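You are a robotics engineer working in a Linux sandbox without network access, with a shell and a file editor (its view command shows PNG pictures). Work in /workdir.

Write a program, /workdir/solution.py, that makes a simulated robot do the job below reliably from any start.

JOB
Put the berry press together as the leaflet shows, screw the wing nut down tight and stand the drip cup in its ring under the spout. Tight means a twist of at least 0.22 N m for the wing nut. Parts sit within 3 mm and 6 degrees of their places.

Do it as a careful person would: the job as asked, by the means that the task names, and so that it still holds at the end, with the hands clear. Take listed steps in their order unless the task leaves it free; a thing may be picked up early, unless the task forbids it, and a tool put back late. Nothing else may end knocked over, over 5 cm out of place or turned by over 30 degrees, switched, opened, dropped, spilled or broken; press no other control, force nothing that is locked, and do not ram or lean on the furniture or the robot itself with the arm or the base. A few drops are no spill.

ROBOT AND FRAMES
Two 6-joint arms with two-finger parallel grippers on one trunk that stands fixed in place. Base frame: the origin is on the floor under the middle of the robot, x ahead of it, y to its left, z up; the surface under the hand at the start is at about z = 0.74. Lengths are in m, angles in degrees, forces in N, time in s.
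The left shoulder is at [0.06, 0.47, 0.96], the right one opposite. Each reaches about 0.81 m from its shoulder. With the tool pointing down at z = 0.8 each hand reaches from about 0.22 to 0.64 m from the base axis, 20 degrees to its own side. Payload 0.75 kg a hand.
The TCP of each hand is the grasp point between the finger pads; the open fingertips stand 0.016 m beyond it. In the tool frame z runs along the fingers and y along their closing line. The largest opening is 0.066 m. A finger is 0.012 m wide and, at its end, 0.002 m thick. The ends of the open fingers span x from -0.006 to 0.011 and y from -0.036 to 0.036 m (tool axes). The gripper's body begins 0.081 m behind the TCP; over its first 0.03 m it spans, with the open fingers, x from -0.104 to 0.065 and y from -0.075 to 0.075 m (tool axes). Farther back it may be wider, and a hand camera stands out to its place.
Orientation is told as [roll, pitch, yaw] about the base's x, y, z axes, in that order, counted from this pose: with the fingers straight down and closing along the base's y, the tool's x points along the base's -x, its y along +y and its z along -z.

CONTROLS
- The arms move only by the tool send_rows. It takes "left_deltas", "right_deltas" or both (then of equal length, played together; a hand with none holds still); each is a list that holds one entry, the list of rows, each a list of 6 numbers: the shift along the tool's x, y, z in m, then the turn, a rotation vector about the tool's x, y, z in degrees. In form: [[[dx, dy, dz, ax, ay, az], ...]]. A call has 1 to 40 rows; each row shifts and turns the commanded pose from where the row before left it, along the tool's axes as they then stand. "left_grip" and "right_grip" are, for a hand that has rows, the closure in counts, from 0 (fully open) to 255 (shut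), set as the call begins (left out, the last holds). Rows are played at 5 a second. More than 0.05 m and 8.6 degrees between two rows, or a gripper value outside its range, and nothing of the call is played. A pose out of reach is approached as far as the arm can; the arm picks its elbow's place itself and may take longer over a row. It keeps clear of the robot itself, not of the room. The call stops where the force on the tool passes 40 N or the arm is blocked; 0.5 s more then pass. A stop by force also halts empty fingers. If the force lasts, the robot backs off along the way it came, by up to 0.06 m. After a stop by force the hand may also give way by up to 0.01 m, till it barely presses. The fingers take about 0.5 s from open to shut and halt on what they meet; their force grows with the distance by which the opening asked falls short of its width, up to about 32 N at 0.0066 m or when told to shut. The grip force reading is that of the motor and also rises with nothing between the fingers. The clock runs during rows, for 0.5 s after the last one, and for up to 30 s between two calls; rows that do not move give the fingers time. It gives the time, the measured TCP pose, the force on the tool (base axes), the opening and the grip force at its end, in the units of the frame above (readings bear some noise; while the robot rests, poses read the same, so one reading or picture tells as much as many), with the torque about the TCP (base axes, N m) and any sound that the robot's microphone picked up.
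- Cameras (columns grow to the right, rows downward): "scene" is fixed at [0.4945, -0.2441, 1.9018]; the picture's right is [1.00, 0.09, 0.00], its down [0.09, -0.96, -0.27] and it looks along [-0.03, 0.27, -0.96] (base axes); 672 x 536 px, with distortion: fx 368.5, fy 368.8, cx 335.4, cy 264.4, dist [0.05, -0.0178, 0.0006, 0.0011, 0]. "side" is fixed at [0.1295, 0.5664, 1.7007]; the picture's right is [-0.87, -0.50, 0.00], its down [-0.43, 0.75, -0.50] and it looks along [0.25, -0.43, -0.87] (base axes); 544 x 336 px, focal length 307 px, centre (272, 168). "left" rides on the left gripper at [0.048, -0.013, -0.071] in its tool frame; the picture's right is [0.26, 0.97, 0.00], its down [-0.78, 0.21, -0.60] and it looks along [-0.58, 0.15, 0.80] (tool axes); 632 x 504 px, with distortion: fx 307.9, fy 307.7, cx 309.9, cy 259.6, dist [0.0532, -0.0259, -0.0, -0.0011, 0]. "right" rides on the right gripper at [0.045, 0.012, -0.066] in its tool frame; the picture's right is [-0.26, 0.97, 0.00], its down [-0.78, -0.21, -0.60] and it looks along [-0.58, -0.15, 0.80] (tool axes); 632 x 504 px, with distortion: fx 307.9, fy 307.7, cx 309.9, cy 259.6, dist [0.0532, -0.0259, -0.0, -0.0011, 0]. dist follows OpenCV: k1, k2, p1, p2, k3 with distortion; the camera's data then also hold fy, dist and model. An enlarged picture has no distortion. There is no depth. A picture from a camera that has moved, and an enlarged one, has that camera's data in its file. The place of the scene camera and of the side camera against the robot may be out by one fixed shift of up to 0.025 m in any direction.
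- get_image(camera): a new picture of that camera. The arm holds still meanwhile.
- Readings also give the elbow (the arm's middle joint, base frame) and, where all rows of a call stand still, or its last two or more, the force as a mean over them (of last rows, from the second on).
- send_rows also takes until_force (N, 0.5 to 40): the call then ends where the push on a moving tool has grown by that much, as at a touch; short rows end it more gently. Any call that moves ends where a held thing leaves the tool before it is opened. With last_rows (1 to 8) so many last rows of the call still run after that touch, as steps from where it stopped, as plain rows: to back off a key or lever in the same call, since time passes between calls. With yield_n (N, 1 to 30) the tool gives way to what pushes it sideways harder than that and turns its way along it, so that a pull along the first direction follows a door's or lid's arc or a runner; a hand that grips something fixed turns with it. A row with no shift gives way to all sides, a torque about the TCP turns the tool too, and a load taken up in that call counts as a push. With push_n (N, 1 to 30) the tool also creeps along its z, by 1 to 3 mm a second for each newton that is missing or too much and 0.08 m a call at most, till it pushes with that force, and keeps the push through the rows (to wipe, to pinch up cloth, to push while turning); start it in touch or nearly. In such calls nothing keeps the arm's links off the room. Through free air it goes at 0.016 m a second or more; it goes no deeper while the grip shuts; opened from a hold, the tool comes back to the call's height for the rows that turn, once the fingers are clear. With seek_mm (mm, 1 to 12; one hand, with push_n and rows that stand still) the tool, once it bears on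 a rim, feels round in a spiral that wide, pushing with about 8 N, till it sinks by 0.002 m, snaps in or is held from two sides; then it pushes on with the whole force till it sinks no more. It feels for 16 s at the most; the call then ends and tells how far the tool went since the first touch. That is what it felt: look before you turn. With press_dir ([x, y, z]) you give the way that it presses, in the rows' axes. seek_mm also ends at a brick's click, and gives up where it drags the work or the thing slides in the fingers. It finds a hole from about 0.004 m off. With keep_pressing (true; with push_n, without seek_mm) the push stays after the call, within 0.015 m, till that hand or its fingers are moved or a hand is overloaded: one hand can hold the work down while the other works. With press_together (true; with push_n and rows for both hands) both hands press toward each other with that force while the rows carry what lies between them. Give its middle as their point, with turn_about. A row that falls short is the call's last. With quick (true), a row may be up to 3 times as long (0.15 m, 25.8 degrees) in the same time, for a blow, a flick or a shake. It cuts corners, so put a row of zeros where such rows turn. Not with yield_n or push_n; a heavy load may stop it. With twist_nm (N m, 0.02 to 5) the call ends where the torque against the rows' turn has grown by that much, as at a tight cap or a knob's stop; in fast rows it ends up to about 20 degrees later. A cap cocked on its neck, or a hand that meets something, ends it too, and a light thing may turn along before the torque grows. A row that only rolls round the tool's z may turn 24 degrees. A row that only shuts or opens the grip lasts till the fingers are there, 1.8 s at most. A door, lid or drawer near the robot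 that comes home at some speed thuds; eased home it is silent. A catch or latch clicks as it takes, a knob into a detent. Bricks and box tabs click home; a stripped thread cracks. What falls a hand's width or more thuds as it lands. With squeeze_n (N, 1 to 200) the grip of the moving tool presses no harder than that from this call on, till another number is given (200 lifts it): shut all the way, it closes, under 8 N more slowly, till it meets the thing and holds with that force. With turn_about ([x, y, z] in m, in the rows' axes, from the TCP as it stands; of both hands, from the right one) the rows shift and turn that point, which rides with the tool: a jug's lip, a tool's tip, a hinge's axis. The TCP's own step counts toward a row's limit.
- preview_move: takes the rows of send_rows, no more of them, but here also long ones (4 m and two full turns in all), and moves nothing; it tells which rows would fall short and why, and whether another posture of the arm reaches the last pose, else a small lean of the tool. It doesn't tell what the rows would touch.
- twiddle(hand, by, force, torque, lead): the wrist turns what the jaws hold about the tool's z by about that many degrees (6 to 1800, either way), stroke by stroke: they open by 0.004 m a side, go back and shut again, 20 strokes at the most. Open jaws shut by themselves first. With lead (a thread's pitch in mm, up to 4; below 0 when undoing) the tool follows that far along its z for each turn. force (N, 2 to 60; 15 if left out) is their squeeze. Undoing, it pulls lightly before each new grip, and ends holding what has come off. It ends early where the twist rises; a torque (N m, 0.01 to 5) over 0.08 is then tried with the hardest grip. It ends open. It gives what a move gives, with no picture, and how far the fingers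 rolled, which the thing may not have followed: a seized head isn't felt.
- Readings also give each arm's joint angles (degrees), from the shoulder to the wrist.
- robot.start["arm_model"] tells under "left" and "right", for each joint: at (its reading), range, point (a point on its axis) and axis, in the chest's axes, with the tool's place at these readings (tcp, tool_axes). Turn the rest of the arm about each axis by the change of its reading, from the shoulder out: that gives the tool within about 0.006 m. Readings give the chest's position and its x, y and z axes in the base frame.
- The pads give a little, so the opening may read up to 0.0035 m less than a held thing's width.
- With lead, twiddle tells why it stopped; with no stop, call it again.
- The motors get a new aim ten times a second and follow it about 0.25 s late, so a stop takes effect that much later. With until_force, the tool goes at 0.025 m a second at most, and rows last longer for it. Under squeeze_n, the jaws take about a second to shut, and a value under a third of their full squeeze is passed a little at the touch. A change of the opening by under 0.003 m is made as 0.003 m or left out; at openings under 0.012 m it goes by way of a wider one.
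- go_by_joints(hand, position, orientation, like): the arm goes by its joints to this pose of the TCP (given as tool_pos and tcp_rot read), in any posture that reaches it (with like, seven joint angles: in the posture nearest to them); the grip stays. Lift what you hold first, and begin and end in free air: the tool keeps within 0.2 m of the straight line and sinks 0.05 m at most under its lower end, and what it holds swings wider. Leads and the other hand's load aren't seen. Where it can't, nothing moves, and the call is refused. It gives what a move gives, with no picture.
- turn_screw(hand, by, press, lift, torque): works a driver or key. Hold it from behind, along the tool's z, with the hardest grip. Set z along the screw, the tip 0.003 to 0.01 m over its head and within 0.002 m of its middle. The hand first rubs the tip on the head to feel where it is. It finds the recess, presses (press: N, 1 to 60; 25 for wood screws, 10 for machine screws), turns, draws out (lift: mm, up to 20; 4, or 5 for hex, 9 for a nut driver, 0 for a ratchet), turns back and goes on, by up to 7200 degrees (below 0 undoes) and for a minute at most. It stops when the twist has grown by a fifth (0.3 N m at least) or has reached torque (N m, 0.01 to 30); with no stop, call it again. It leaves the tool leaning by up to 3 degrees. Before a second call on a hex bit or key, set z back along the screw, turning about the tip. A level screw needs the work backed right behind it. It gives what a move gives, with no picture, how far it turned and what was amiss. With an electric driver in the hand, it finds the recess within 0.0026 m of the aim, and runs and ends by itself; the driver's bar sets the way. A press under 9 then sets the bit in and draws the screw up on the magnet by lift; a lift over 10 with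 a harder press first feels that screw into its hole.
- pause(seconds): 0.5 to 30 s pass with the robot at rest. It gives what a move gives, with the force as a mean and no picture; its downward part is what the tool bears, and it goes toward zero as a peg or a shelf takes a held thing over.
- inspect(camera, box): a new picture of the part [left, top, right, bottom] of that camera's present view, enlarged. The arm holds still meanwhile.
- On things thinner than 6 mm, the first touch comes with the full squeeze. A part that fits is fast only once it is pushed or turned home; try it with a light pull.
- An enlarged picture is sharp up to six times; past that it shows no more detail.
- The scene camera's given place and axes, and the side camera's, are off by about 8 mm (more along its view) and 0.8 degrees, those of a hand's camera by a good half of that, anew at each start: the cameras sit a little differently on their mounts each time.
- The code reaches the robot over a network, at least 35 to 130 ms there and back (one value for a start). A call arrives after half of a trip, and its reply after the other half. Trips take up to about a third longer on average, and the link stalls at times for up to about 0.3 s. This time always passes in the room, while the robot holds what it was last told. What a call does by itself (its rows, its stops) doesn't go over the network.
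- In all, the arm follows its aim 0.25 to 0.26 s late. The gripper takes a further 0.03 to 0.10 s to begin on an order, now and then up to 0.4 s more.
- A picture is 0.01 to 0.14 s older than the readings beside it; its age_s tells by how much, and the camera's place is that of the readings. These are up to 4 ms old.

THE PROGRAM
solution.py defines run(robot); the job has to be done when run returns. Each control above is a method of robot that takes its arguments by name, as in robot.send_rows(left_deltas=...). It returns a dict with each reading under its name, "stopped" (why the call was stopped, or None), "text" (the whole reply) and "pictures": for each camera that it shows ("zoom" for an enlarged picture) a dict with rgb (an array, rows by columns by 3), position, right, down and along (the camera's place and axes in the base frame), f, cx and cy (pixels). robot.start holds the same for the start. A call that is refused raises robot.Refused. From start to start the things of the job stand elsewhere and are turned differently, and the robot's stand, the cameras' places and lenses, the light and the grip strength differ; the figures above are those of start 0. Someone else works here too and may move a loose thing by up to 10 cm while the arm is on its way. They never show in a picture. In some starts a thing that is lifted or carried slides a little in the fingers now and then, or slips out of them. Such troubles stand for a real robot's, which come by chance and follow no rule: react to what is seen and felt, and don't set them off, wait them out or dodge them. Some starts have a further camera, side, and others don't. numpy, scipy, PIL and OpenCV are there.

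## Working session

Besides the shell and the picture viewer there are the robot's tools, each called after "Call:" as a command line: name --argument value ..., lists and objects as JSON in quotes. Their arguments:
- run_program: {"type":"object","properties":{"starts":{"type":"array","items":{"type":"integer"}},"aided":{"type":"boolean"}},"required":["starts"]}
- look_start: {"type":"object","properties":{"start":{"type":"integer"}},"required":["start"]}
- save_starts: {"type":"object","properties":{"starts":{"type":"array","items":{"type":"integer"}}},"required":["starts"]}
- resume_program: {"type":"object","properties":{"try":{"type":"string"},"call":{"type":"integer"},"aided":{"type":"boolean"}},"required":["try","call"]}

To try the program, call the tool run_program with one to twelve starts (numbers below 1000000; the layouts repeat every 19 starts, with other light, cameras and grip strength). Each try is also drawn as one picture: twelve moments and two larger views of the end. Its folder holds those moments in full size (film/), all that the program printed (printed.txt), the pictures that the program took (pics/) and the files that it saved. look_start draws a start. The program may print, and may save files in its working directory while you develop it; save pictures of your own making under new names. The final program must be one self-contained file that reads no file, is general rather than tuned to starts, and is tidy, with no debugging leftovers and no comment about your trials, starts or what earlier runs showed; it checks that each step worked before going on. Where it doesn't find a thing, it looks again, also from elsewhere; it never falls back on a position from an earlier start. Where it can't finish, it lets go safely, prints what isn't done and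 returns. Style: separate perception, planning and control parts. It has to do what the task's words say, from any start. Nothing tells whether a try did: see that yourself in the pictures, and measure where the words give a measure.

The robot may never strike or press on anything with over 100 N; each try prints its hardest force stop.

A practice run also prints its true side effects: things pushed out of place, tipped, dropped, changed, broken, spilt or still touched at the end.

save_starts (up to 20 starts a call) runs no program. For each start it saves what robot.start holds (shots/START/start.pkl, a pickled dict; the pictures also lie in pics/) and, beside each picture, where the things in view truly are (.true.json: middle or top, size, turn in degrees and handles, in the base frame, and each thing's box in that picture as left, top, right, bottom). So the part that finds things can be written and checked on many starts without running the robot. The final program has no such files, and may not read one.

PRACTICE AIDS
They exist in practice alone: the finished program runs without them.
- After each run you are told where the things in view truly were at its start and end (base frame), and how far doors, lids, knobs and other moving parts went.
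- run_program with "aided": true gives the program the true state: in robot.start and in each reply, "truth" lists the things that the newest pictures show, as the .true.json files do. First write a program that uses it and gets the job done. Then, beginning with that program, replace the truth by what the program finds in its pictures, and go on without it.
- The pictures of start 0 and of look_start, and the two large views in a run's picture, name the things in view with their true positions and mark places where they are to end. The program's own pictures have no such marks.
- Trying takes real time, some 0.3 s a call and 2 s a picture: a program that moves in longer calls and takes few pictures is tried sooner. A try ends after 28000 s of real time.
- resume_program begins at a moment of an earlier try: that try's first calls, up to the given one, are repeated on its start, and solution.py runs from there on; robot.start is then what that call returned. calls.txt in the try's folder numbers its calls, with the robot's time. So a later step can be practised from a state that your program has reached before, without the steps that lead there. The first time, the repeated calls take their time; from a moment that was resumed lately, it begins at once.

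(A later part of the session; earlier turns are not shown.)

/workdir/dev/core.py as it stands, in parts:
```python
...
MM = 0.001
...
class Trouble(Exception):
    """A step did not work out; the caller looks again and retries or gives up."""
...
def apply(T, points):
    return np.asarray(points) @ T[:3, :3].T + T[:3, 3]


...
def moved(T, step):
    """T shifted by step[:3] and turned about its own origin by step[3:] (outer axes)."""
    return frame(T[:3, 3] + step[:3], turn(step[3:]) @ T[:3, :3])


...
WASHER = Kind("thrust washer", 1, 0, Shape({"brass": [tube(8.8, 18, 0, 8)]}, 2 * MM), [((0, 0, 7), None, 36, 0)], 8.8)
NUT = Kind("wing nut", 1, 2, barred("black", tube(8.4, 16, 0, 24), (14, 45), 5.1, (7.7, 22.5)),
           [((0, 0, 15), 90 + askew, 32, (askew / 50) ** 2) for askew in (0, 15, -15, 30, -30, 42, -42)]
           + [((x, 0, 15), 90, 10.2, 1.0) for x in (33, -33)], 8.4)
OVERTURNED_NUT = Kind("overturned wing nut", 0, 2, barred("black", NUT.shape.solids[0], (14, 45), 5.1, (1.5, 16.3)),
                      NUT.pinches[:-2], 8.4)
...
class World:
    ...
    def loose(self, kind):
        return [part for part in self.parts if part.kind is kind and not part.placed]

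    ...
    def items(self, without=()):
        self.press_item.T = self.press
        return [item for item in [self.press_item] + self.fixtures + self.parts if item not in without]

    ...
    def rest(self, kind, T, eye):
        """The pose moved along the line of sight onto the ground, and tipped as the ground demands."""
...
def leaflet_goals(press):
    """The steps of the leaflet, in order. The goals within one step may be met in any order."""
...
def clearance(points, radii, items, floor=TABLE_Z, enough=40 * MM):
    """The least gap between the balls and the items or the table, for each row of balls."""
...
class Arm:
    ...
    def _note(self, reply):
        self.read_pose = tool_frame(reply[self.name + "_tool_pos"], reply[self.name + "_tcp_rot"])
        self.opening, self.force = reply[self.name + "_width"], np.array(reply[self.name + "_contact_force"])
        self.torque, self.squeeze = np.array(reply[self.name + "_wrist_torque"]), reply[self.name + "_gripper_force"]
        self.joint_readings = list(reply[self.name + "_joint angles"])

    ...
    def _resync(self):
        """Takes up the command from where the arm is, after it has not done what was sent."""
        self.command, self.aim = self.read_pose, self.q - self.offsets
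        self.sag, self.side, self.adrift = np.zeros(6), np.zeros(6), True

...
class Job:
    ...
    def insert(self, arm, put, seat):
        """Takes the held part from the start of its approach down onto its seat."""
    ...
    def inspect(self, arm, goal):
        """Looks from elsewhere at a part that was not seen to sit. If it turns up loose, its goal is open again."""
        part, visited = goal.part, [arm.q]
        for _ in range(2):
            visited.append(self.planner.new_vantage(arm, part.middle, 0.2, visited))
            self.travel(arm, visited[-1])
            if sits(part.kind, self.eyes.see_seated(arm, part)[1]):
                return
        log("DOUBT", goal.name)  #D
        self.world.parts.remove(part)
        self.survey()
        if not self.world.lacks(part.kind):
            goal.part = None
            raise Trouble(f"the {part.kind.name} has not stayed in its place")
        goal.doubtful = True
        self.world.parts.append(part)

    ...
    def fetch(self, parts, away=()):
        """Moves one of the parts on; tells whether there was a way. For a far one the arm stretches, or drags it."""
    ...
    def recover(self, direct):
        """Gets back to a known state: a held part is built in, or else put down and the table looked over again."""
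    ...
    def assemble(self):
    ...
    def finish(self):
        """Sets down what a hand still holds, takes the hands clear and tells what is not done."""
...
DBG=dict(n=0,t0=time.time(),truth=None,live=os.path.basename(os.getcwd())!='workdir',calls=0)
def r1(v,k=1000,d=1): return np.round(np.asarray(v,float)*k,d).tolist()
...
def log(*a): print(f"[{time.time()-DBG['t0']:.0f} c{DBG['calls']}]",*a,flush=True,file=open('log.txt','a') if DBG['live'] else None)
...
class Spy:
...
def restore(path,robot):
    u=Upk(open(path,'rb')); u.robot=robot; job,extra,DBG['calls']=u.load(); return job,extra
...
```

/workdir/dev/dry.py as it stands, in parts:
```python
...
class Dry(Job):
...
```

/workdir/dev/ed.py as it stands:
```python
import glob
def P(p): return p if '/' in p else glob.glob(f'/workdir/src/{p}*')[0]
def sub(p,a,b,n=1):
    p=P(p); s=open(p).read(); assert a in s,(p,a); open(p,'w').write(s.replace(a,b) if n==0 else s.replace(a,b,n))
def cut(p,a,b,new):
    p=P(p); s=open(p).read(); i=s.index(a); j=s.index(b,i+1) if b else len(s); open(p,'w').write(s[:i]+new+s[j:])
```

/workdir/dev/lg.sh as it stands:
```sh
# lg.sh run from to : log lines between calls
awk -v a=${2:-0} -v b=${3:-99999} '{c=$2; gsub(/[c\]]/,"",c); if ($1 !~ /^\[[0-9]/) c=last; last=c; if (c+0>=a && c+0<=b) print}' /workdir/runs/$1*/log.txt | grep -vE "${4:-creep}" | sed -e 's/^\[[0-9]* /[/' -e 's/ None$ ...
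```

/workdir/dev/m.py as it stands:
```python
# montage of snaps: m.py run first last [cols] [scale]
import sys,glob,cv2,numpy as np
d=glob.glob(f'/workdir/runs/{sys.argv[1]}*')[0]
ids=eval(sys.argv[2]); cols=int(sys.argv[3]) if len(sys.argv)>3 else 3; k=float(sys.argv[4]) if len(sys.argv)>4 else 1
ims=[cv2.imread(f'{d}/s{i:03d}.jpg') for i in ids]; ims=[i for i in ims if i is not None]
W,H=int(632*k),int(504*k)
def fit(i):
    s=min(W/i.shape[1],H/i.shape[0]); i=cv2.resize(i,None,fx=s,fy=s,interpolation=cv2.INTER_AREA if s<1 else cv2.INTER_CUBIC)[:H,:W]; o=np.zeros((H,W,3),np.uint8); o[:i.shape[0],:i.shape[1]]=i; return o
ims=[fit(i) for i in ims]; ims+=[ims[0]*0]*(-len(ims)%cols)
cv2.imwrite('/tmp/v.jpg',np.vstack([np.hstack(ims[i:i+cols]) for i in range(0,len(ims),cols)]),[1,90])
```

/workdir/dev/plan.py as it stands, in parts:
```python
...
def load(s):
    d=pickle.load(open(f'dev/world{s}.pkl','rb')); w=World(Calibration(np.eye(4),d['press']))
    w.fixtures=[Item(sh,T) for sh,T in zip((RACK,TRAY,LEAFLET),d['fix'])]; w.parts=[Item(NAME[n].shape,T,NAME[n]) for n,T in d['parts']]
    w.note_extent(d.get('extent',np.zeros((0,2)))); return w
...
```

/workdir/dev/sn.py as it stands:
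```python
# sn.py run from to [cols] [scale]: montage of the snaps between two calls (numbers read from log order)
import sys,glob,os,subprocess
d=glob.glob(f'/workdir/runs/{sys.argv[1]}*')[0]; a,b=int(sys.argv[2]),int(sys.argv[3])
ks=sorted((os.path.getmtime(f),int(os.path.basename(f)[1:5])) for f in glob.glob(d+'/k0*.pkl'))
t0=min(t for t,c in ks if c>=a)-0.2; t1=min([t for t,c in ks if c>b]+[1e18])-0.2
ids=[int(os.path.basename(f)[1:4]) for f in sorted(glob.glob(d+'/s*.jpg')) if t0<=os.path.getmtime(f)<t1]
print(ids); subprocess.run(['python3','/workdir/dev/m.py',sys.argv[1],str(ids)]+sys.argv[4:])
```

```bash
cd /workdir; export OMP_NUM_THREADS=1; cat > dev/dry_ov.py <<'EOF'
import sys; sys.path.insert(0,'dev')
from dry import *
for s in eval(sys.argv[1]):
    w=load(s%19); j=Dry(w,0); r=np.random.default_rng(s)
    j.goals=[g for step in leaflet_goals(w.press) for g in step]
    for g in j.goals[:-2]:
        p=w.loose(g.kind)[0]; p.T=g.seat; p.placed=True; g.part=p
    nut=w.loose(NUT)[0]; nut.kind,nut.shape=OVERTURNED_NUT,OVERTURNED_NUT.shape
    for _ in range(30):
        T=w.rest(nut.kind,moved(nut.T,np.r_[r.uniform(-.05,.05,2),0,0,0,r.uniform(-2,2)]),9*Z)
        p=apply(T,nut.kind.points); p[:,2]=np.maximum(p[:,2],p[:,2].min()+.004)
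        if clearance(p,0.,w.items([nut]))>.002: nut.T=T; break
    t=time.time(); res='??'
    for k in range(5):
        if not j.fetch([nut]): res='NO WAY'; break
        if nut.T[2,2]<0: res='ok'; break
    print(s,res,r1(T[:2,3],100,0),f'{time.time()-t:.0f}s',*('\n   '+o for o in j.out),flush=True)
EOF
(timeout 280 python3 dev/dry_ov.py "range(0,19,2)" > /tmp/p1 2>&1 & timeout 280 python3 dev/dry_ov.py "range(1,19,2)" > /tmp/p2 2>&1; wait); cat /tmp/p1 /tmp/p2
```

```text
0 ok [53.0, -35.0] 1s 
   overtu at[53,-35]:r 1.4 w32z15 t-50 o54 > spot[0,0]:r 1.4 w32z15 t60 o47 0s
2 ok [58.0, -14.0] 0s 
   overtu at[58,-14]:r 2.1 w32z15 t-55 o54 > spot[0,0]:r 1.2 w32z15 t57 o47 0s
4 ok [65.0, -35.0] 1s 
   overtu at[65,-35]:r 1.6 w32z15 t-50 o54 > spot[0,0]:r 1.3 w32z15 t60 o47 0s
6 ok [63.0, -10.0] 2s 
   overtu at[63,-10]:r 2.4 w32z15 t-50 o54 > spot[31,-47]:r 1.9 w32z15 t-50 o47 > spot[31,-47]:r 1.7 w32z15 t-55 o47 > spot[0,0]:r 1.0 w32z15 t55 o47 1s 
   overtu at[31,-47]:r 1.5 w32z15 t-55 o54 > spot[0,0]:r 1.0 w32z15 t55 o47 0s
8 ok [67.0, -20.0] 0s 
   overtu at[67,-20]:r 1.4 w32z15 t-50 o54 > spot[0,0]:r 1.3 w32z15 t60 o47 0s
10 ok [60.0, -43.0] 0s 
   overtu at[60,-43]:r 1.3 w32z15 t-50 o54 > spot[0,0]:r 1.3 w32z15 t60 o47 0s
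12 ok [64.0, -15.0] 1s 
   overtu at[64,-15]:r 2.0 w32z15 t-55 o54 > spot[0,0]:r 1.2 w32z15 t57 o47 0s
14 ok [60.0, -20.0] 0s 
   overtu at[60,-20]:r 1.8 w32z15 t-55 o54 > spot[0,0]:r 1.2 w32z15 t57 o47 0s
16 ok [64.0, 23.0] 1s 
   overtu at[64,23]:l 2.0 w32z15 t-55 o54 > spot[0,0]:l 2.1 w32z15 t62 o47 1s
18 ok [75.0, -30.0] 0s 
   overtu at[75,-30]:r 1.4 w32z15 t45 o54 > spot[0,0]:r 2.2 w32z15 t-65 o47 0s
1 ok [67.0, -15.0] 1s 
   overtu at[67,-15]:r 2.5 w32z15 t-55 o54 up > spot[0,0]:r 1.9 w32z15 t62 o47 1s
3 ok [47.0, -18.0] 1s 
   overtu at[47,-18]:r 1.7 w32z15 t-50 o54 > spot[0,0]:r 1.8 w32z15 t60 o47 up 1s
5 ok [40.0, -31.0] 0s 
   overtu at[40,-31]:r 1.3 w32z15 t-50 o54 > spot[0,0]:r 1.3 w32z15 t60 o47 0s
7 ok [56.0, -31.0] 1s 
   overtu at[56,-31]:r 2.0 w32z15 t-55 o54 > spot[0,0]:r 1.2 w32z15 t57 o47 0s
9 ok [53.0, -34.0] 0s 
   overtu at[53,-34]:r 1.6 w32z15 t-55 o54 > spot[0,0]:r 1.0 w32z15 t55 o47 0s
11 ok [68.0, -46.0] 1s 
   overtu at[68,-46]:r 2.0 w32z15 t-55 o54 > spot[0,0]:r 1.2 w32z15 t57 o47 0s
13 ok [67.0, -23.0] 0s 
   overtu at[67,-23]:r 2.5 w32z15 t-55 o47 > spot[0,0]:r 1.2 w32z15 t57 o47 0s
15 ok [60.0, -40.0] 0s 
   overtu at[60,-40]:r 1.8 w32z15 t-55 o54 > spot[0,0]:r 1.2 w32z15 t57 o47 0s
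17 ok [60.0, -49.0] 0s 
   overtu at[60,-49]:r 1.4 w32z15 t-50 o54 > spot[0,0]:r 1.3 w32z15 t60 o47 0s
```

```bash
cd /workdir; grep -n -A28 "^def checkpoint" dev/*.py | grep -v "^dev/core" | head -60; cat dev/build.py; ls runs/071_start86 | grep ck; sed -n 598,604p runs/071_start86/calls.txt
```

```text
--
dev/dbg.py:49:def checkpoint(job,tag='',**extra):
dev/dbg.py-50-    if not DBG['live']: return
dev/dbg.py-51-    with open(f"ck{DBG['calls']:04d}_{str(tag).replace(' ','_')}.pkl",'wb') as f: Pk(f).dump((job,extra,DBG['calls']))
dev/dbg.py-52-def restore(path,robot):
dev/dbg.py-53-    u=Upk(open(path,'rb')); u.robot=robot; job,extra,DBG['calls']=u.load(); return job,extra
dev/dbg.py-54-def check_creep(arm,pic):
dev/dbg.py-55-    d=step_between(arm.read_pose@arm.given_camera,camera_frame(pic))
dev/dbg.py-56-    DBG['pic']=pic
dev/dbg.py-57-    if np.linalg.norm(d[:3])>.35*MM: log('  creep',rs(d))
dev/dbg.py-58-def off(arm,seat): return rs(step_between(np.eye(4),inverse(seat)@arm.pose@inverse(arm.grasp)))
dev/dbg.py-59-def keep_look(job,arm,v,press):
dev/dbg.py-60-    P=arm.pose@inverse(arm.grasp); T=job.world.press if press is None else press.T
dev/dbg.py-61-    if DBG.get('keep'): keep('look',raw=v.raw,pic={k:x for k,x in DBG['pic'].items() if k!='rgb'},T=v.T,pose=arm.pose,P=P,press=T,kind=arm.held.kind.name,truth=DBG['truth'],opening=arm.opening,tint=job.eyes.tints[arm.name])
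dev/dbg.py-62-    snap('look',v,[(PRESS,T),(arm.held.shape,P)],job.eyes.hiding(arm,[job.world.press_item,arm.held]))
import glob,sys,re
src='\n\n\n'.join(open(f).read().rstrip('\n') for f in sorted(glob.glob('/workdir/src/*.py')))+'\n'
dbg=open('/workdir/dev/dbg.py').read()
open('/workdir/dev/core.py','w').write(src+'\n\n'+dbg)
if len(sys.argv)>1 and sys.argv[1]=='final':
    open('/workdir/solution.py','w').write(''.join(l for l in src.splitlines(True) if not l.rstrip().endswith('#D')))
elif len(sys.argv)>1:
    open('/workdir/solution.py','w').write(src+'\n\n'+dbg+'\n\n'+'\n\n'.join(open(f).read() for f in sys.argv[1:] if f!='debug'))
ck0041_ready.pkl
ck0063_sieve_disc.pkl
ck0106_stave_2.pkl
ck0137_stave_8.pkl
ck0169_stave_3.pkl
ck0201_stave_6.pkl
ck0232_stave_7.pkl
ck0265_stave_5.pkl
ck0302_None.pkl
ck0329_stave_1.pkl
ck0387_stave_4.pkl
ck0423_hoop.pkl
ck0456_press_plate.pkl
ck0503_lower_spacer_block.pkl
ck0546_upper_spacer_block.pkl
598 1148.3 s send_rows
599 1150.5 s send_rows
600 1153.0 s send_rows
601 1155.3 s send_rows
602 1160.3 s send_rows
603 1162.3 s send_rows
604 1163.1 s go_by_joints
```

```bash
cd /workdir; export OMP_NUM_THREADS=1; cat > /tmp/e2.py <<'EOF'
import sys; sys.path.insert(0,'dev')
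from ed import *
sub('60','''            goal.part = None
            raise Trouble(f"the {part.kind.name} has not stayed in its place")''','''            goal.part = None
            self.fallen.add(part.kind)
            raise Trouble(f"the {part.kind.name} has not stayed in its place")''')
EOF
python3 /tmp/e2.py
cat > dev/e_slip.py <<'EOF'
import traceback
def run(robot):
    DBG['keep']=True
    nut=robot.start['time_s']<1100
    job,ex=restore('/workdir/runs/'+('071_start82/ck0528_thrust_washer.pkl' if nut else '071_start86/ck0546_upper_spacer_block.pkl'),Spy(robot))
    DBG['calls']=554 if nut else 601
    job.world.failures=[]; job.fallen=set()
    for g in job.goals: g.depth=3*MM
    put=ex['put']; arm=job.arms[put.hand]; part=arm.held
    part.T,part.placed,put.site.part,arm.held=put.pose,True,part,None
    for a in job.arms.values(): a._note(robot.start); a._resync(); a.adrift=False
    arm=job.active=job.arms['right']; arm.adrift=True
    arm.held=job.world.loose(NUT if nut else WASHER)[0]; arm.take=put
    job.prepare=job.look_ahead=lambda:True
    try:
        job.recover(False); job.assemble(); job.finish()
    except Exception: log(traceback.format_exc()); print('EXC')
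EOF
sed -i 's/^    job.prepare=job.look_ahead=lambda:True/    Job.prepare=Job.look_ahead=lambda self:True/' dev/e_slip.py
python3 dev/build.py dev/e_slip.py
```

```text
(no output)
```

Call:
resume_program --try "071_start82" --call 554

```text
start 82: the program ran to its end; ended at 1492 s after 266 calls; force stops 0; side effects: none; picture: runs/072_start82/film.png
truly, at the start (base frame, m): sieve disc middle [0.411, -0.14, 0.759], turned -91.0 degrees; basket stave middle [0.336, 0.602, 0.779], turned -80.0 degrees; basket stave middle [0.291, 0.177, 0.779], turned -72.0 degrees; basket stave middle [0.465, 0.325, 0.787], turned 38.0 degrees; basket stave middle [0.343, 0.408, 0.787], turned 4.0 degrees; basket stave middle [0.63, 0.357, 0.779], turned -133.0 degrees; basket stave middle [0.606, 0.209, 0.779], turned 158.0 degrees; basket stave middle [0.275, 0.238, 0.779], turned 178.0 degrees; basket stave middle [0.646, 0.071, 0.779], turned -96.0 degrees; steel hoop middle [0.511, 0.481, 0.761], turned -84.0 degrees; press plate middle [0.527, -0.193, 0.778], turned -87.0 degrees; spacer block middle [0.304, -0.425, 0.745], turned 48.0 degrees; spacer block middle [0.409, -0.389, 0.745], turned 57.0 degrees; thrust washer middle [0.518, -0.29, 0.76], turned -91.0 degrees; drip cup middle [0.653, -0.28, 0.765], turned -144.0 degrees; wing nut middle [0.621, -0.09, 0.76], turned 146.0 degrees
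truly, at the end (base frame, m): sieve disc middle [0.438, 0.12, 0.825], turned 0.0 degrees; basket stave middle [0.477, 0.081, 0.853], turned 135.0 degrees; basket stave middle [0.438, 0.175, 0.853], turned 90.0 degrees; basket stave middle [0.477, 0.159, 0.853], turned -135.0 degrees; basket stave middle [0.438, 0.065, 0.853], turned -90.0 degrees; basket stave middle [0.399, 0.158, 0.853], turned 135.0 degrees; basket stave middle [0.383, 0.12, 0.853], turned 180.0 degrees; basket stave middle [0.493, 0.12, 0.853], turned 0.0 degrees; basket stave middle [0.399, 0.081, 0.853], turned -135.0 degrees; steel hoop middle [0.439, 0.119, 0.881], turned 90.0 degrees; press plate middle [0.437, 0.12, 0.866], turned 7.0 degrees; spacer block middle [0.438, 0.121, 0.901], turned -89.0 degrees; spacer block middle [0.438, 0.12, 0.912], turned -79.0 degrees; thrust washer middle [0.438, 0.12, 0.922], turned -167.0 degrees; drip cup middle [0.437, -0.013, 0.775], turned -114.0 degrees; wing nut middle [0.438, 0.12, 0.938], turned -143.0 degrees
The press is together, the nut is tight, the cup is in its ring.
```

```bash
cd /workdir; bash dev/lg.sh 072_start82 554 900 'offsets|left_|right_|chest|draw|wring' | cut -c1-170 | head -70; python3 dev/sn.py 072_start82 554 680 4 0.6
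```

```text
[c557] anchor [2.3, 4.9, -1.2]mm [-0.8, 1.1, 0.1]deg [2.1, -1.8, -1.9]mm [0.2, 0.3, 0.1]deg
[c574] follow 0.82 [0.1, -0.1, 0.0]mm [-0.0, 0.0, -0.1]deg
[c574] recall 16 []
[c574] survey [] 16
[c574] ##### sieve disc
[c574] ##### stave 2
[c574] ##### stave 4
[c574] ##### stave 6
[c574] ##### stave 3
[c574] ##### stave 1
[c574] ##### stave 5
[c574] ##### stave 7
[c574] ##### stave 8
[c574] ##### hoop
[c574] ##### press plate
[c574] ##### lower spacer block
[c574] ##### upper spacer block
[c574] ##### thrust washer
[c574] ##### wing nut
[c575]   miss right [-7.7, 10.7, -17.5] [-2.0, -1.9, 0.3, 1.9, -0.3, -1.4] [2.2, 0.4, -0.5, -2.3, 0.3, 1.4] [23.0, 37.0, 66.0, 10.0, 69.0, 6.0]
[c578] overturn [(np.float64(0.57), np.float64(0.65)), (np.float64(0.91), np.float64(0.89))]
[c582] overturn [(np.float64(0.8), np.float64(0.78)), (np.float64(0.88), np.float64(0.88))]
[c587] overturn [(np.float64(0.78), np.float64(0.76)), (np.float64(0.83), np.float64(0.82))]
[c587] ===== at[57,-15]:r 1.7 w32z15 t-55 o54 > spot[0,0]:r 1.3 w32z15 t57 o47
[c590] see overturned wing nut 0.77 0.72 [2.1, -2.0, -1.0]mm [-0.2, -0.6, -0.4]deg
[c590] chain at[57,-16]:r 1.7 w32z15 t-55 o54 > spot[0,0]:r 1.2 w32z15 t57 o47
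[c593] see overturned wing nut 0.76 0.7 [-1.0, 1.0, 0.6]mm [1.6, 1.6, 0.3]deg
[c596] at part [-0.6, 0.8, -0.2] [-0.09, 0.1, -0.22] [-3.8, -2.6, 3.1]
[c598] closed [30.4, 32.0] [-0.06, -0.07, 0.04] [-6.5, -6.5, 4.0] 33.3
[c603] held 0.75 0.74 [-0.7, -0.6, -0.0]mm [0.8, -2.3, 0.5]deg [0.11, 0.09, 0.23]
[c603] slip [0.7, 0.7, 0.4]mm [-0.4, 2.0, 1.0]deg
[c606] held 0.73 0.74 [0.2, 0.1, -0.4]mm [-0.1, 0.2, -0.3]deg [0.12, 0.09, 0.23]
[c607]    lower [10.9, -0.1] -2.3
[c608]    lower [7.5, 0.8] -3.1
[c609]    lower [4.0, 0.8] -1.9
[c610]    lower [0.5, 2.5] 2.1
[c611]    lower [-3.0, 5.9] 8.8
[c611] down [-2.9, -0.1, -0.4]mm [0.7, 0.4, -0.2]deg
[c612] release [-2.0, 0.3, -2.7]mm [0.5, 0.8, 0.0]deg [6.5, 2.2, 11.1]
[c634] follow 0.82 [0.0, -0.1, 0.0]mm [-0.0, 0.0, -0.1]deg
[c634] recall 16 []
[c634] survey [] 16
[c638] overturn [(np.float64(0.78), np.float64(0.78)), (np.float64(0.62), np.float64(0.64))]
[c642] overturn [(np.float64(0.81), np.float64(0.81)), (np.float64(0.81), np.float64(0.8))]
[c646] overturn [(np.float64(0.73), np.float64(0.76)), (np.float64(0.68), np.float64(0.66))]
[c646] ===== at[41,-39]:r 0.6 w32z15 t45 o54 > wing :r 1.4 w32z15 t45 o47
[c649] see wing nut 0.57 0.9 [-0.9, 0.1, 2.8]mm [-0.9, -0.2, 0.3]deg
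[c649] chain at[41,-39]:r 0.6 w32z15 t45 o54 > wing :r 1.4 w32z15 t45 o47
[c652] see wing nut 0.55 0.89 [-0.5, -0.3, -0.9]mm [1.0, 0.5, -1.8]deg
[c655] at part [-0.8, -0.5, -0.6] [0.01, 0.21, -0.01] [11.5, 1.9, -6.3]
[c657] closed [30.8, 32.0] [-0.01, 0.16, -0.01] [7.6, 0.6, 0.8] 32.8
[c663] held 0.66 0.7 [-0.2, 0.6, -1.4]mm [-0.4, -0.6, -2.4]deg [0.11, 0.15, 0.21]
[c663] press 0.63 0.19 [1.1, 0.1, 0.8]mm [-0.4, -0.2, -0.1]deg [0.17, 0.28, 0.29]
[c663] slip [-0.1, -0.1, -0.5]mm [-1.8, 1.0, -1.4]deg
[c666] held 0.68 0.69 [-0.0, -0.1, 0.6]mm [0.2, 0.5, -0.0]deg [0.11, 0.14, 0.19]
[c666] press 0.69 0.16 [1.1, 0.1, 0.6]mm [-0.3, -0.1, -0.0]deg [0.16, 0.26, 0.27]
[c669] try 0 [-0.1, 0.4, 10.7]mm [-0.0, 0.1, 0.0]deg
[c670]    lower [5.4, 0.6] 2.4
[c671]    lower [1.4, 4.4] 7.4
[c674] try 1 [-0.5, -3.2, 9.7]mm [-0.2, 0.1, 0.3]deg
[c675]    lower [5.4, 1.5] 1.7
[c676]    lower [1.4, 2.5] 1.7
[c677]    lower [-2.6, 3.7] 2.2
[c677] in 1 [0.4, 0.5, 1.1]mm [0.2, 0.3, -0.3]deg
[c678]    lower [-3.0, 4.1] 0.7
[c678] down [0.5, 0.7, 1.1]mm [0.3, 0.4, -0.4]deg
[c679] release [-0.8, 0.3, 4.6]mm [0.5, -0.1, 0.2]deg [-4.6, 1.1, 10.0]
[c682] press 0.65 0.24 [0.6, 0.3, 0.5]mm [-0.0, 0.0, -0.1]deg [0.22, 0.28, 0.38]
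[c682] seated 0.7 0.76 0.86 [0.0, 0.2, -0.4]mm [-0.9, -1.0, -0.4]deg
[c693] friction [[10.9, -9.5, 2.1], [-8.4, 8.1, -3.6], [-8.8, 9.0, -2.9], [10.3, -9.5, 2.3], [10.8, -10.3, 2.0]]
[5, 6, 7, 8, 9, 10, 11, 12, 13, 14, 15, 16, 17]
```

View /tmp/v.jpg

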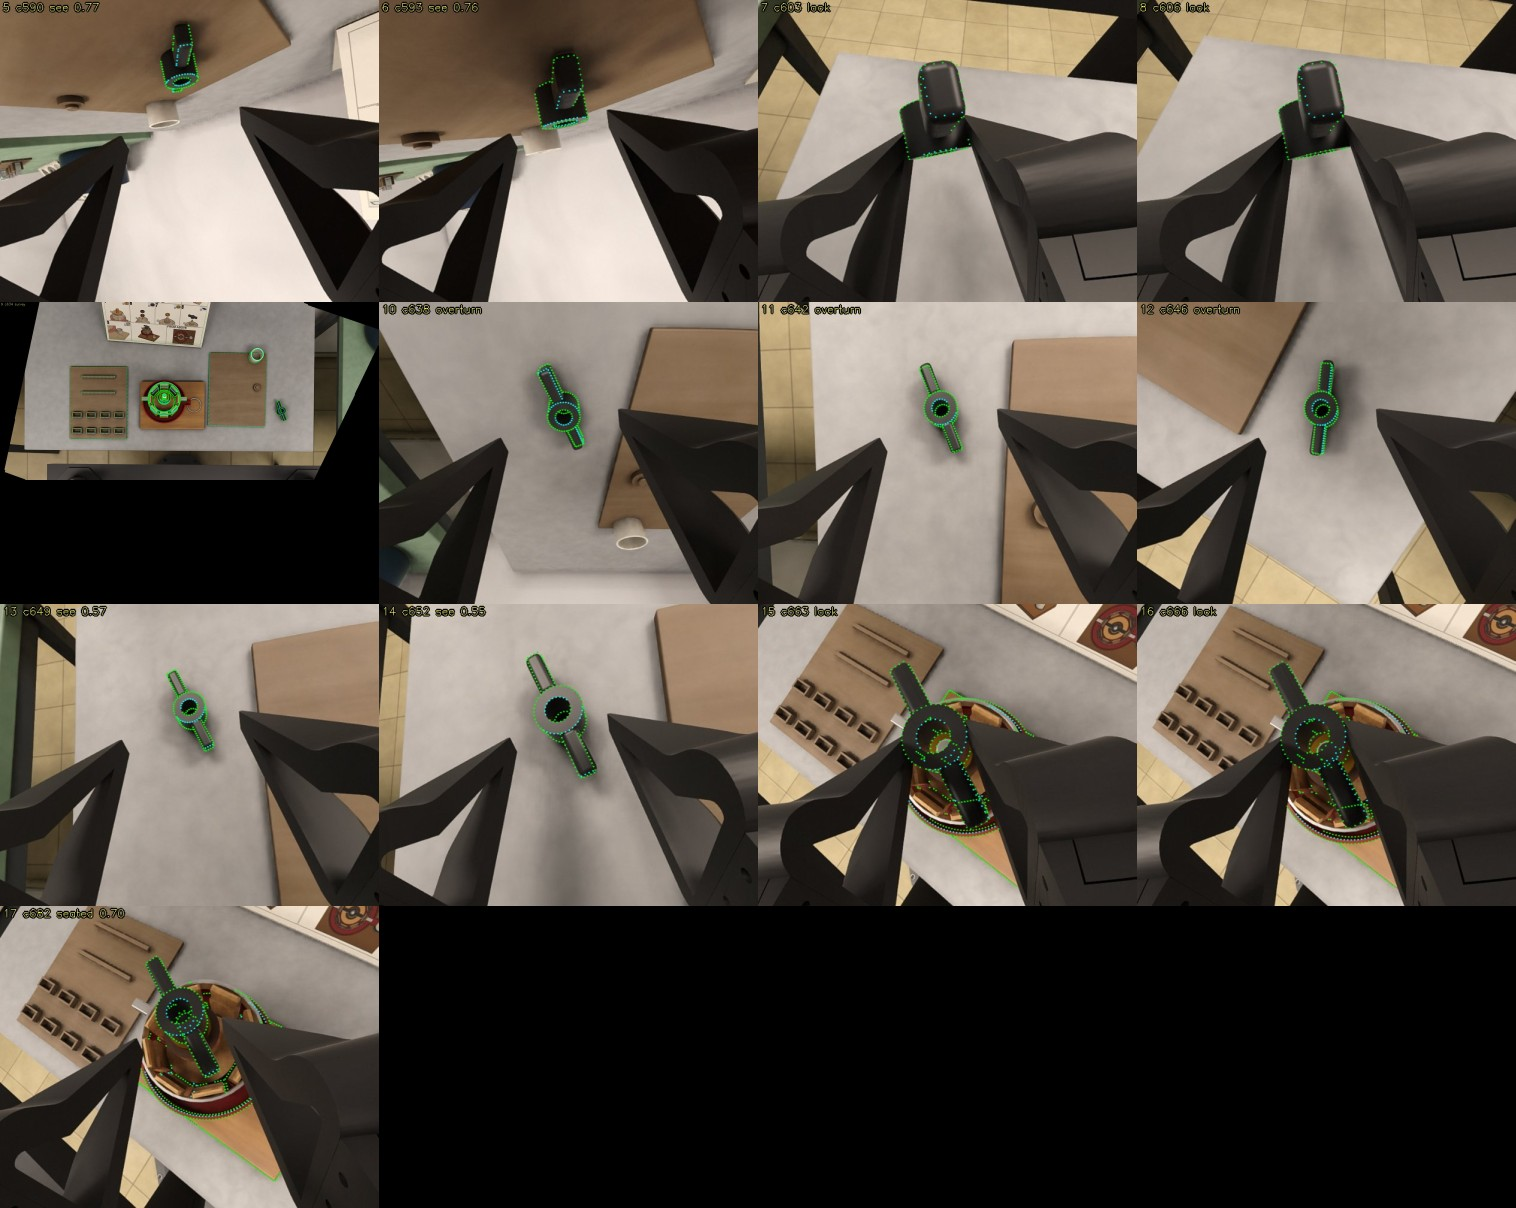

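Call:
resume_program --try "071_start86" --call 601

```text
start 86: the program ran to its end; ended at 2873 s after 1000 calls; force stops 0; side effects: none; picture: runs/073_start86/film.png
truly, at the start (base frame, m): sieve disc middle [0.348, -0.162, 0.759], turned -90.0 degrees; basket stave middle [0.365, 0.586, 0.747], turned -109.0 degrees; basket stave middle [0.501, 0.243, 0.759], turned -90.0 degrees; basket stave middle [0.365, 0.4, 0.787], turned -1.0 degrees; basket stave middle [0.281, 0.581, 0.779], turned -170.0 degrees; basket stave middle [0.356, 0.45, 0.787], turned -179.0 degrees; basket stave middle [0.435, 0.531, 0.787], turned -29.0 degrees; basket stave middle [0.366, 0.293, 0.787], turned -142.0 degrees; basket stave middle [0.658, 0.304, 0.771], turned 174.0 degrees; steel hoop middle [0.528, 0.412, 0.765], turned -90.0 degrees; press plate middle [0.348, -0.285, 0.778], turned -90.0 degrees; spacer block middle [0.675, -0.144, 0.745], turned 108.0 degrees; spacer block middle [0.458, -0.232, 0.753], turned -90.0 degrees; thrust washer middle [0.458, -0.31, 0.76], turned -90.0 degrees; drip cup middle [0.443, -0.421, 0.757], turned 138.0 degrees; wing nut middle [0.545, -0.401, 0.752], turned -141.0 degrees
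truly, at the end (base frame, m): sieve disc middle [0.438, 0.12, 0.825], turned -164.0 degrees; basket stave middle [0.383, 0.12, 0.853], turned 0.0 degrees; basket stave middle [0.438, 0.065, 0.853], turned 90.0 degrees; basket stave middle [0.493, 0.12, 0.853], turned -180.0 degrees; basket stave middle [0.399, 0.081, 0.853], turned -135.0 degrees; basket stave middle [0.399, 0.159, 0.853], turned -44.0 degrees; basket stave middle [0.477, 0.081, 0.853], turned 135.0 degrees; basket stave middle [0.477, 0.159, 0.853], turned 45.0 degrees; basket stave middle [0.438, 0.175, 0.853], turned 90.0 degrees; steel hoop middle [0.438, 0.119, 0.881], turned 91.0 degrees; press plate middle [0.438, 0.119, 0.866], turned 97.0 degrees; spacer block middle [0.438, 0.12, 0.912], turned 136.0 degrees; spacer block middle [0.438, 0.119, 0.901], turned -3.0 degrees; thrust washer middle [0.438, 0.12, 0.922], turned -171.0 degrees; drip cup middle [0.443, -0.421, 0.757], turned 138.0 degrees; wing nut middle [0.382, -0.115, 0.764], turned -42.0 degrees
wing nut: the left arm stopped: stopped in row 8 (left hand): the held thing left the tool; the commanded pose is now the measured one
wing nut: the wing nut is not where it was
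wing nut: the fingers did not close on the wing nut
wing nut: the wing nut is not where it was
wing nut: no wing nut is to be found
wing nut: the wing nut is not where it was
wing nut: the wing nut is not where it was
wing nut: no wing nut is to be found
wing nut: the wing nut is not where it was
wing nut: the wing nut is not where it was
wing nut: the wing nut is not where it was
wing nut: the wing nut is not where it was
wing nut: the wing nut is not where it was
wing nut: the fingers did not close on the wing nut
wing nut: the wing nut is not where it was
wing nut: no wing nut is to be found
wing nut: the wing nut is not where it was
wing nut: no wing nut can be brought to its place
EXC
```

```bash
cd /workdir; bash dev/lg.sh 073_start86 621 800 'offsets|left_|right_|chest|draw|wring|lower|####' | cut -c1-170 | head -60; python3 dev/sn.py 073_start86 690 800 4 0.6
```

```text
[c621] follow 0.77 [0.1, -0.0, 0.0]mm [-0.0, -0.0, -0.1]deg
[c621] recall 16 []
[c621] survey [] 16
[c621] ===== at[46,-36]:r 0.9 w36z10 t45 o58 > thrus:r 1.5 w36z10 t45 o51
[c622]   miss right [-1.4, 12.4, -16.5] [-1.9, -2.7, 1.2, 1.0, -0.1, -0.9] [1.6, 0.6, -0.5, -1.2, 0.1, 0.9] [25.0, 53.0, 45.0, -22.0, 115.0, -29.0]
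[c624] see thrust washer 0.72 0.74 [1.5, -4.6, -3.4]mm [0.4, 0.2, 0.1]deg
[c624] chain at[47,-36]:r 1.2 w36z10 t44 o58 > thrus:r 1.5 w36z10 t45 o51
[c627] see thrust washer 0.58 0.85 [-0.9, 0.6, -0.5]mm [0.9, 0.1, -0.1]deg
[c630] at part [-0.3, -0.7, 0.9] [-0.04, 0.21, -0.15] [2.3, 1.7, 2.3]
[c632] closed [34.7, 36.0] [0.01, 0.03, -0.04] [-1.8, -1.1, 4.5] 21.0
[c637] held 0.74 0.76 [1.3, 0.2, -0.6]mm [-1.2, -12.3, -1.9]deg [0.06, 0.11, 0.27]
[c637] press 0.71 0.19 [1.3, 0.7, -0.1]mm [-0.2, -0.2, -0.0]deg [0.17, 0.26, 0.26]
[c637] slip [0.1, -1.0, -2.7]mm [12.3, 2.2, -0.6]deg
[c637] anew thrus:r 1.9 w36z7 t57 o51
[c640] held 0.77 0.81 [-0.4, -0.1, 0.5]mm [0.1, 0.1, 0.1]deg [0.1, 0.12, 0.23]
[c640] press 0.68 0.16 [0.8, 0.1, -0.4]mm [-0.2, -0.2, -0.1]deg [0.24, 0.29, 0.57]
[c640] slip [0.1, -0.2, 0.6]mm [-0.1, -0.1, -0.0]deg
[c643] held 0.71 0.78 [0.1, -0.0, -0.3]mm [0.0, -0.1, 0.1]deg [0.11, 0.12, 0.23]
[c643] press 0.7 0.14 [1.1, 0.3, 0.0]mm [-0.2, -0.2, -0.0]deg [0.23, 0.29, 0.52]
[c646] try 0 [-0.1, 0.3, 28.9]mm [0.3, -0.2, 0.2]deg
[c649] in 0 [0.3, 0.1, 18.2]mm [-0.0, 0.0, -0.1]deg
[c653] down [0.3, 0.2, 2.0]mm [0.3, -0.2, 0.0]deg
[c654] release [-0.5, 0.6, 2.2]mm [0.1, -0.2, 0.0]deg [0.1, 4.9, 3.9]
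[c657] press 0.82 0.21 [0.3, -0.1, -0.3]mm [-0.3, 0.0, 0.0]deg [0.15, 0.22, 0.32]
[c657] seated 0.83 0.86 0.62 [-0.2, -0.2, 0.4]mm [0.9, -0.7, 0.0]deg
[c657] ===== at[56,-40]:r 1.3 w32z15 t45 o54 > wing :r 1.6 w32z15 t45 o47
[c661] see wing nut 0.81 0.92 [-0.3, 2.0, -0.5]mm [0.5, -0.2, -0.7]deg
[c663] chain at[56,-40]:r 0.5 w32z15 t11 o54 > spot[35,-15]:r 0.2 w32z15 t10 o47 > spot[35,-15]:l 0.7 w32z15 t35 o47 > wing :l 0.6 w32z15 t35 o47
[c666] see wing nut 0.8 0.94 [-1.3, -0.5, 1.3]mm [-0.2, 0.5, 0.4]deg
[c669] at part [0.6, -0.9, 0.1] [0.02, 0.24, -0.07] [-6.6, -1.6, 2.7]
[c671] closed [31.6, 32.0] [-0.14, -0.12, 0.04] [-7.2, -1.7, 2.7] 21.0
[c676] held 0.69 0.7 [0.4, -0.9, -0.2]mm [2.0, 1.0, 0.4]deg [0.14, 0.13, 0.21]
[c676] slip [-0.9, 0.4, -0.3]mm [2.0, -0.8, 0.0]deg
[c679] held 0.71 0.73 [-0.5, 0.0, 0.3]mm [-0.3, -0.6, -0.2]deg [0.14, 0.13, 0.21]
[c683] down [0.2, 2.5, 2.9]mm [0.4, 0.2, 0.0]deg
[c684] release [0.6, 1.4, 2.9]mm [-0.0, 0.2, -0.3]deg [-2.5, 0.6, 8.2]
[c686] ===== at[35,-15]:l 0.6 w32z15 t37 o54 > wing :l 0.6 w32z15 t35 o47
[c692] see wing nut 0.74 0.92 [1.9, 0.3, 5.7]mm [2.4, 0.4, 0.3]deg
[c692] chain at[35,-15]:l 0.6 w32z15 t34 o54 > wing :l 0.6 w32z15 t35 o47
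[c695] see wing nut 0.73 0.93 [-0.4, -1.1, -0.5]mm [-1.8, 1.3, 1.1]deg
[c698] at part [-0.3, -0.2, -0.0] [-0.14, -0.06, 0.01] [-5.9, 12.7, 2.3]
[c700] closed [30.6, 32.0] [-0.17, -0.07, -0.03] [-4.6, 11.1, 3.7] 20.8
[c701] STOP time_s: 1334.8
[c701] TROUBLE wing nut the left arm stopped: stopped in row 8 (left hand): the held thing left the tool; the commanded pose is now the measured one
[c705] anchor [3.9, -8.8, 2.1]mm [1.1, 1.0, 0.2]deg [2.3, 1.7, -5.3]mm [-0.7, 0.9, -0.0]deg
[c722] follow 0.78 [0.1, -0.0, 0.0]mm [0.0, -0.0, -0.0]deg
[c722] recall 15 ['wing nut']
[c722] survey [] 16
[c726] overturn [(np.float64(0.25), np.float64(0.21)), (np.float64(0.24), np.float64(0.18))]
[c730] overturn [(np.float64(0.29), np.float64(0.24)), (np.float64(0.26), np.float64(0.21))]
[c735] overturn [(np.float64(0.3), np.float64(0.26)), (np.float64(0.29), np.float64(0.22))]
[c735] ===== at[35,-15]:l 0.9 w32z15 t-35 o54 > wing :l 0.8 w32z15 t-35 o47
[c738]   miss left [-3.1, 2.3, -17.8] [0.2, -1.3, -0.6, -0.1, 0.1, 0.2] [0.0, 0.0, 0.0, 0.0, 0.0, 0.0] [-61.0, 39.0, 69.0, 7.0, 39.0, -12.0]
[c740] see wing nut 0.2 0.83 [26.1, 27.4, -3.8]mm [1.7, 0.1, 8.9]deg
[c740] TROUBLE wing nut the wing nut is not where it was
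[c759] follow 0.76 [0.1, -0.0, 0.0]mm [-0.0, -0.0, -0.1]deg
[c759] recall 15 ['wing nut']
[c759] survey [] 15
[c776] follow 0.76 [0.1, -0.0, 0.0]mm [0.0, 0.0, -0.0]deg
[c776] recall 15 ['wing nut']
[12, 13, 14, 15, 16, 17, 18, 19, 20, 21, 22, 23, 24]
```

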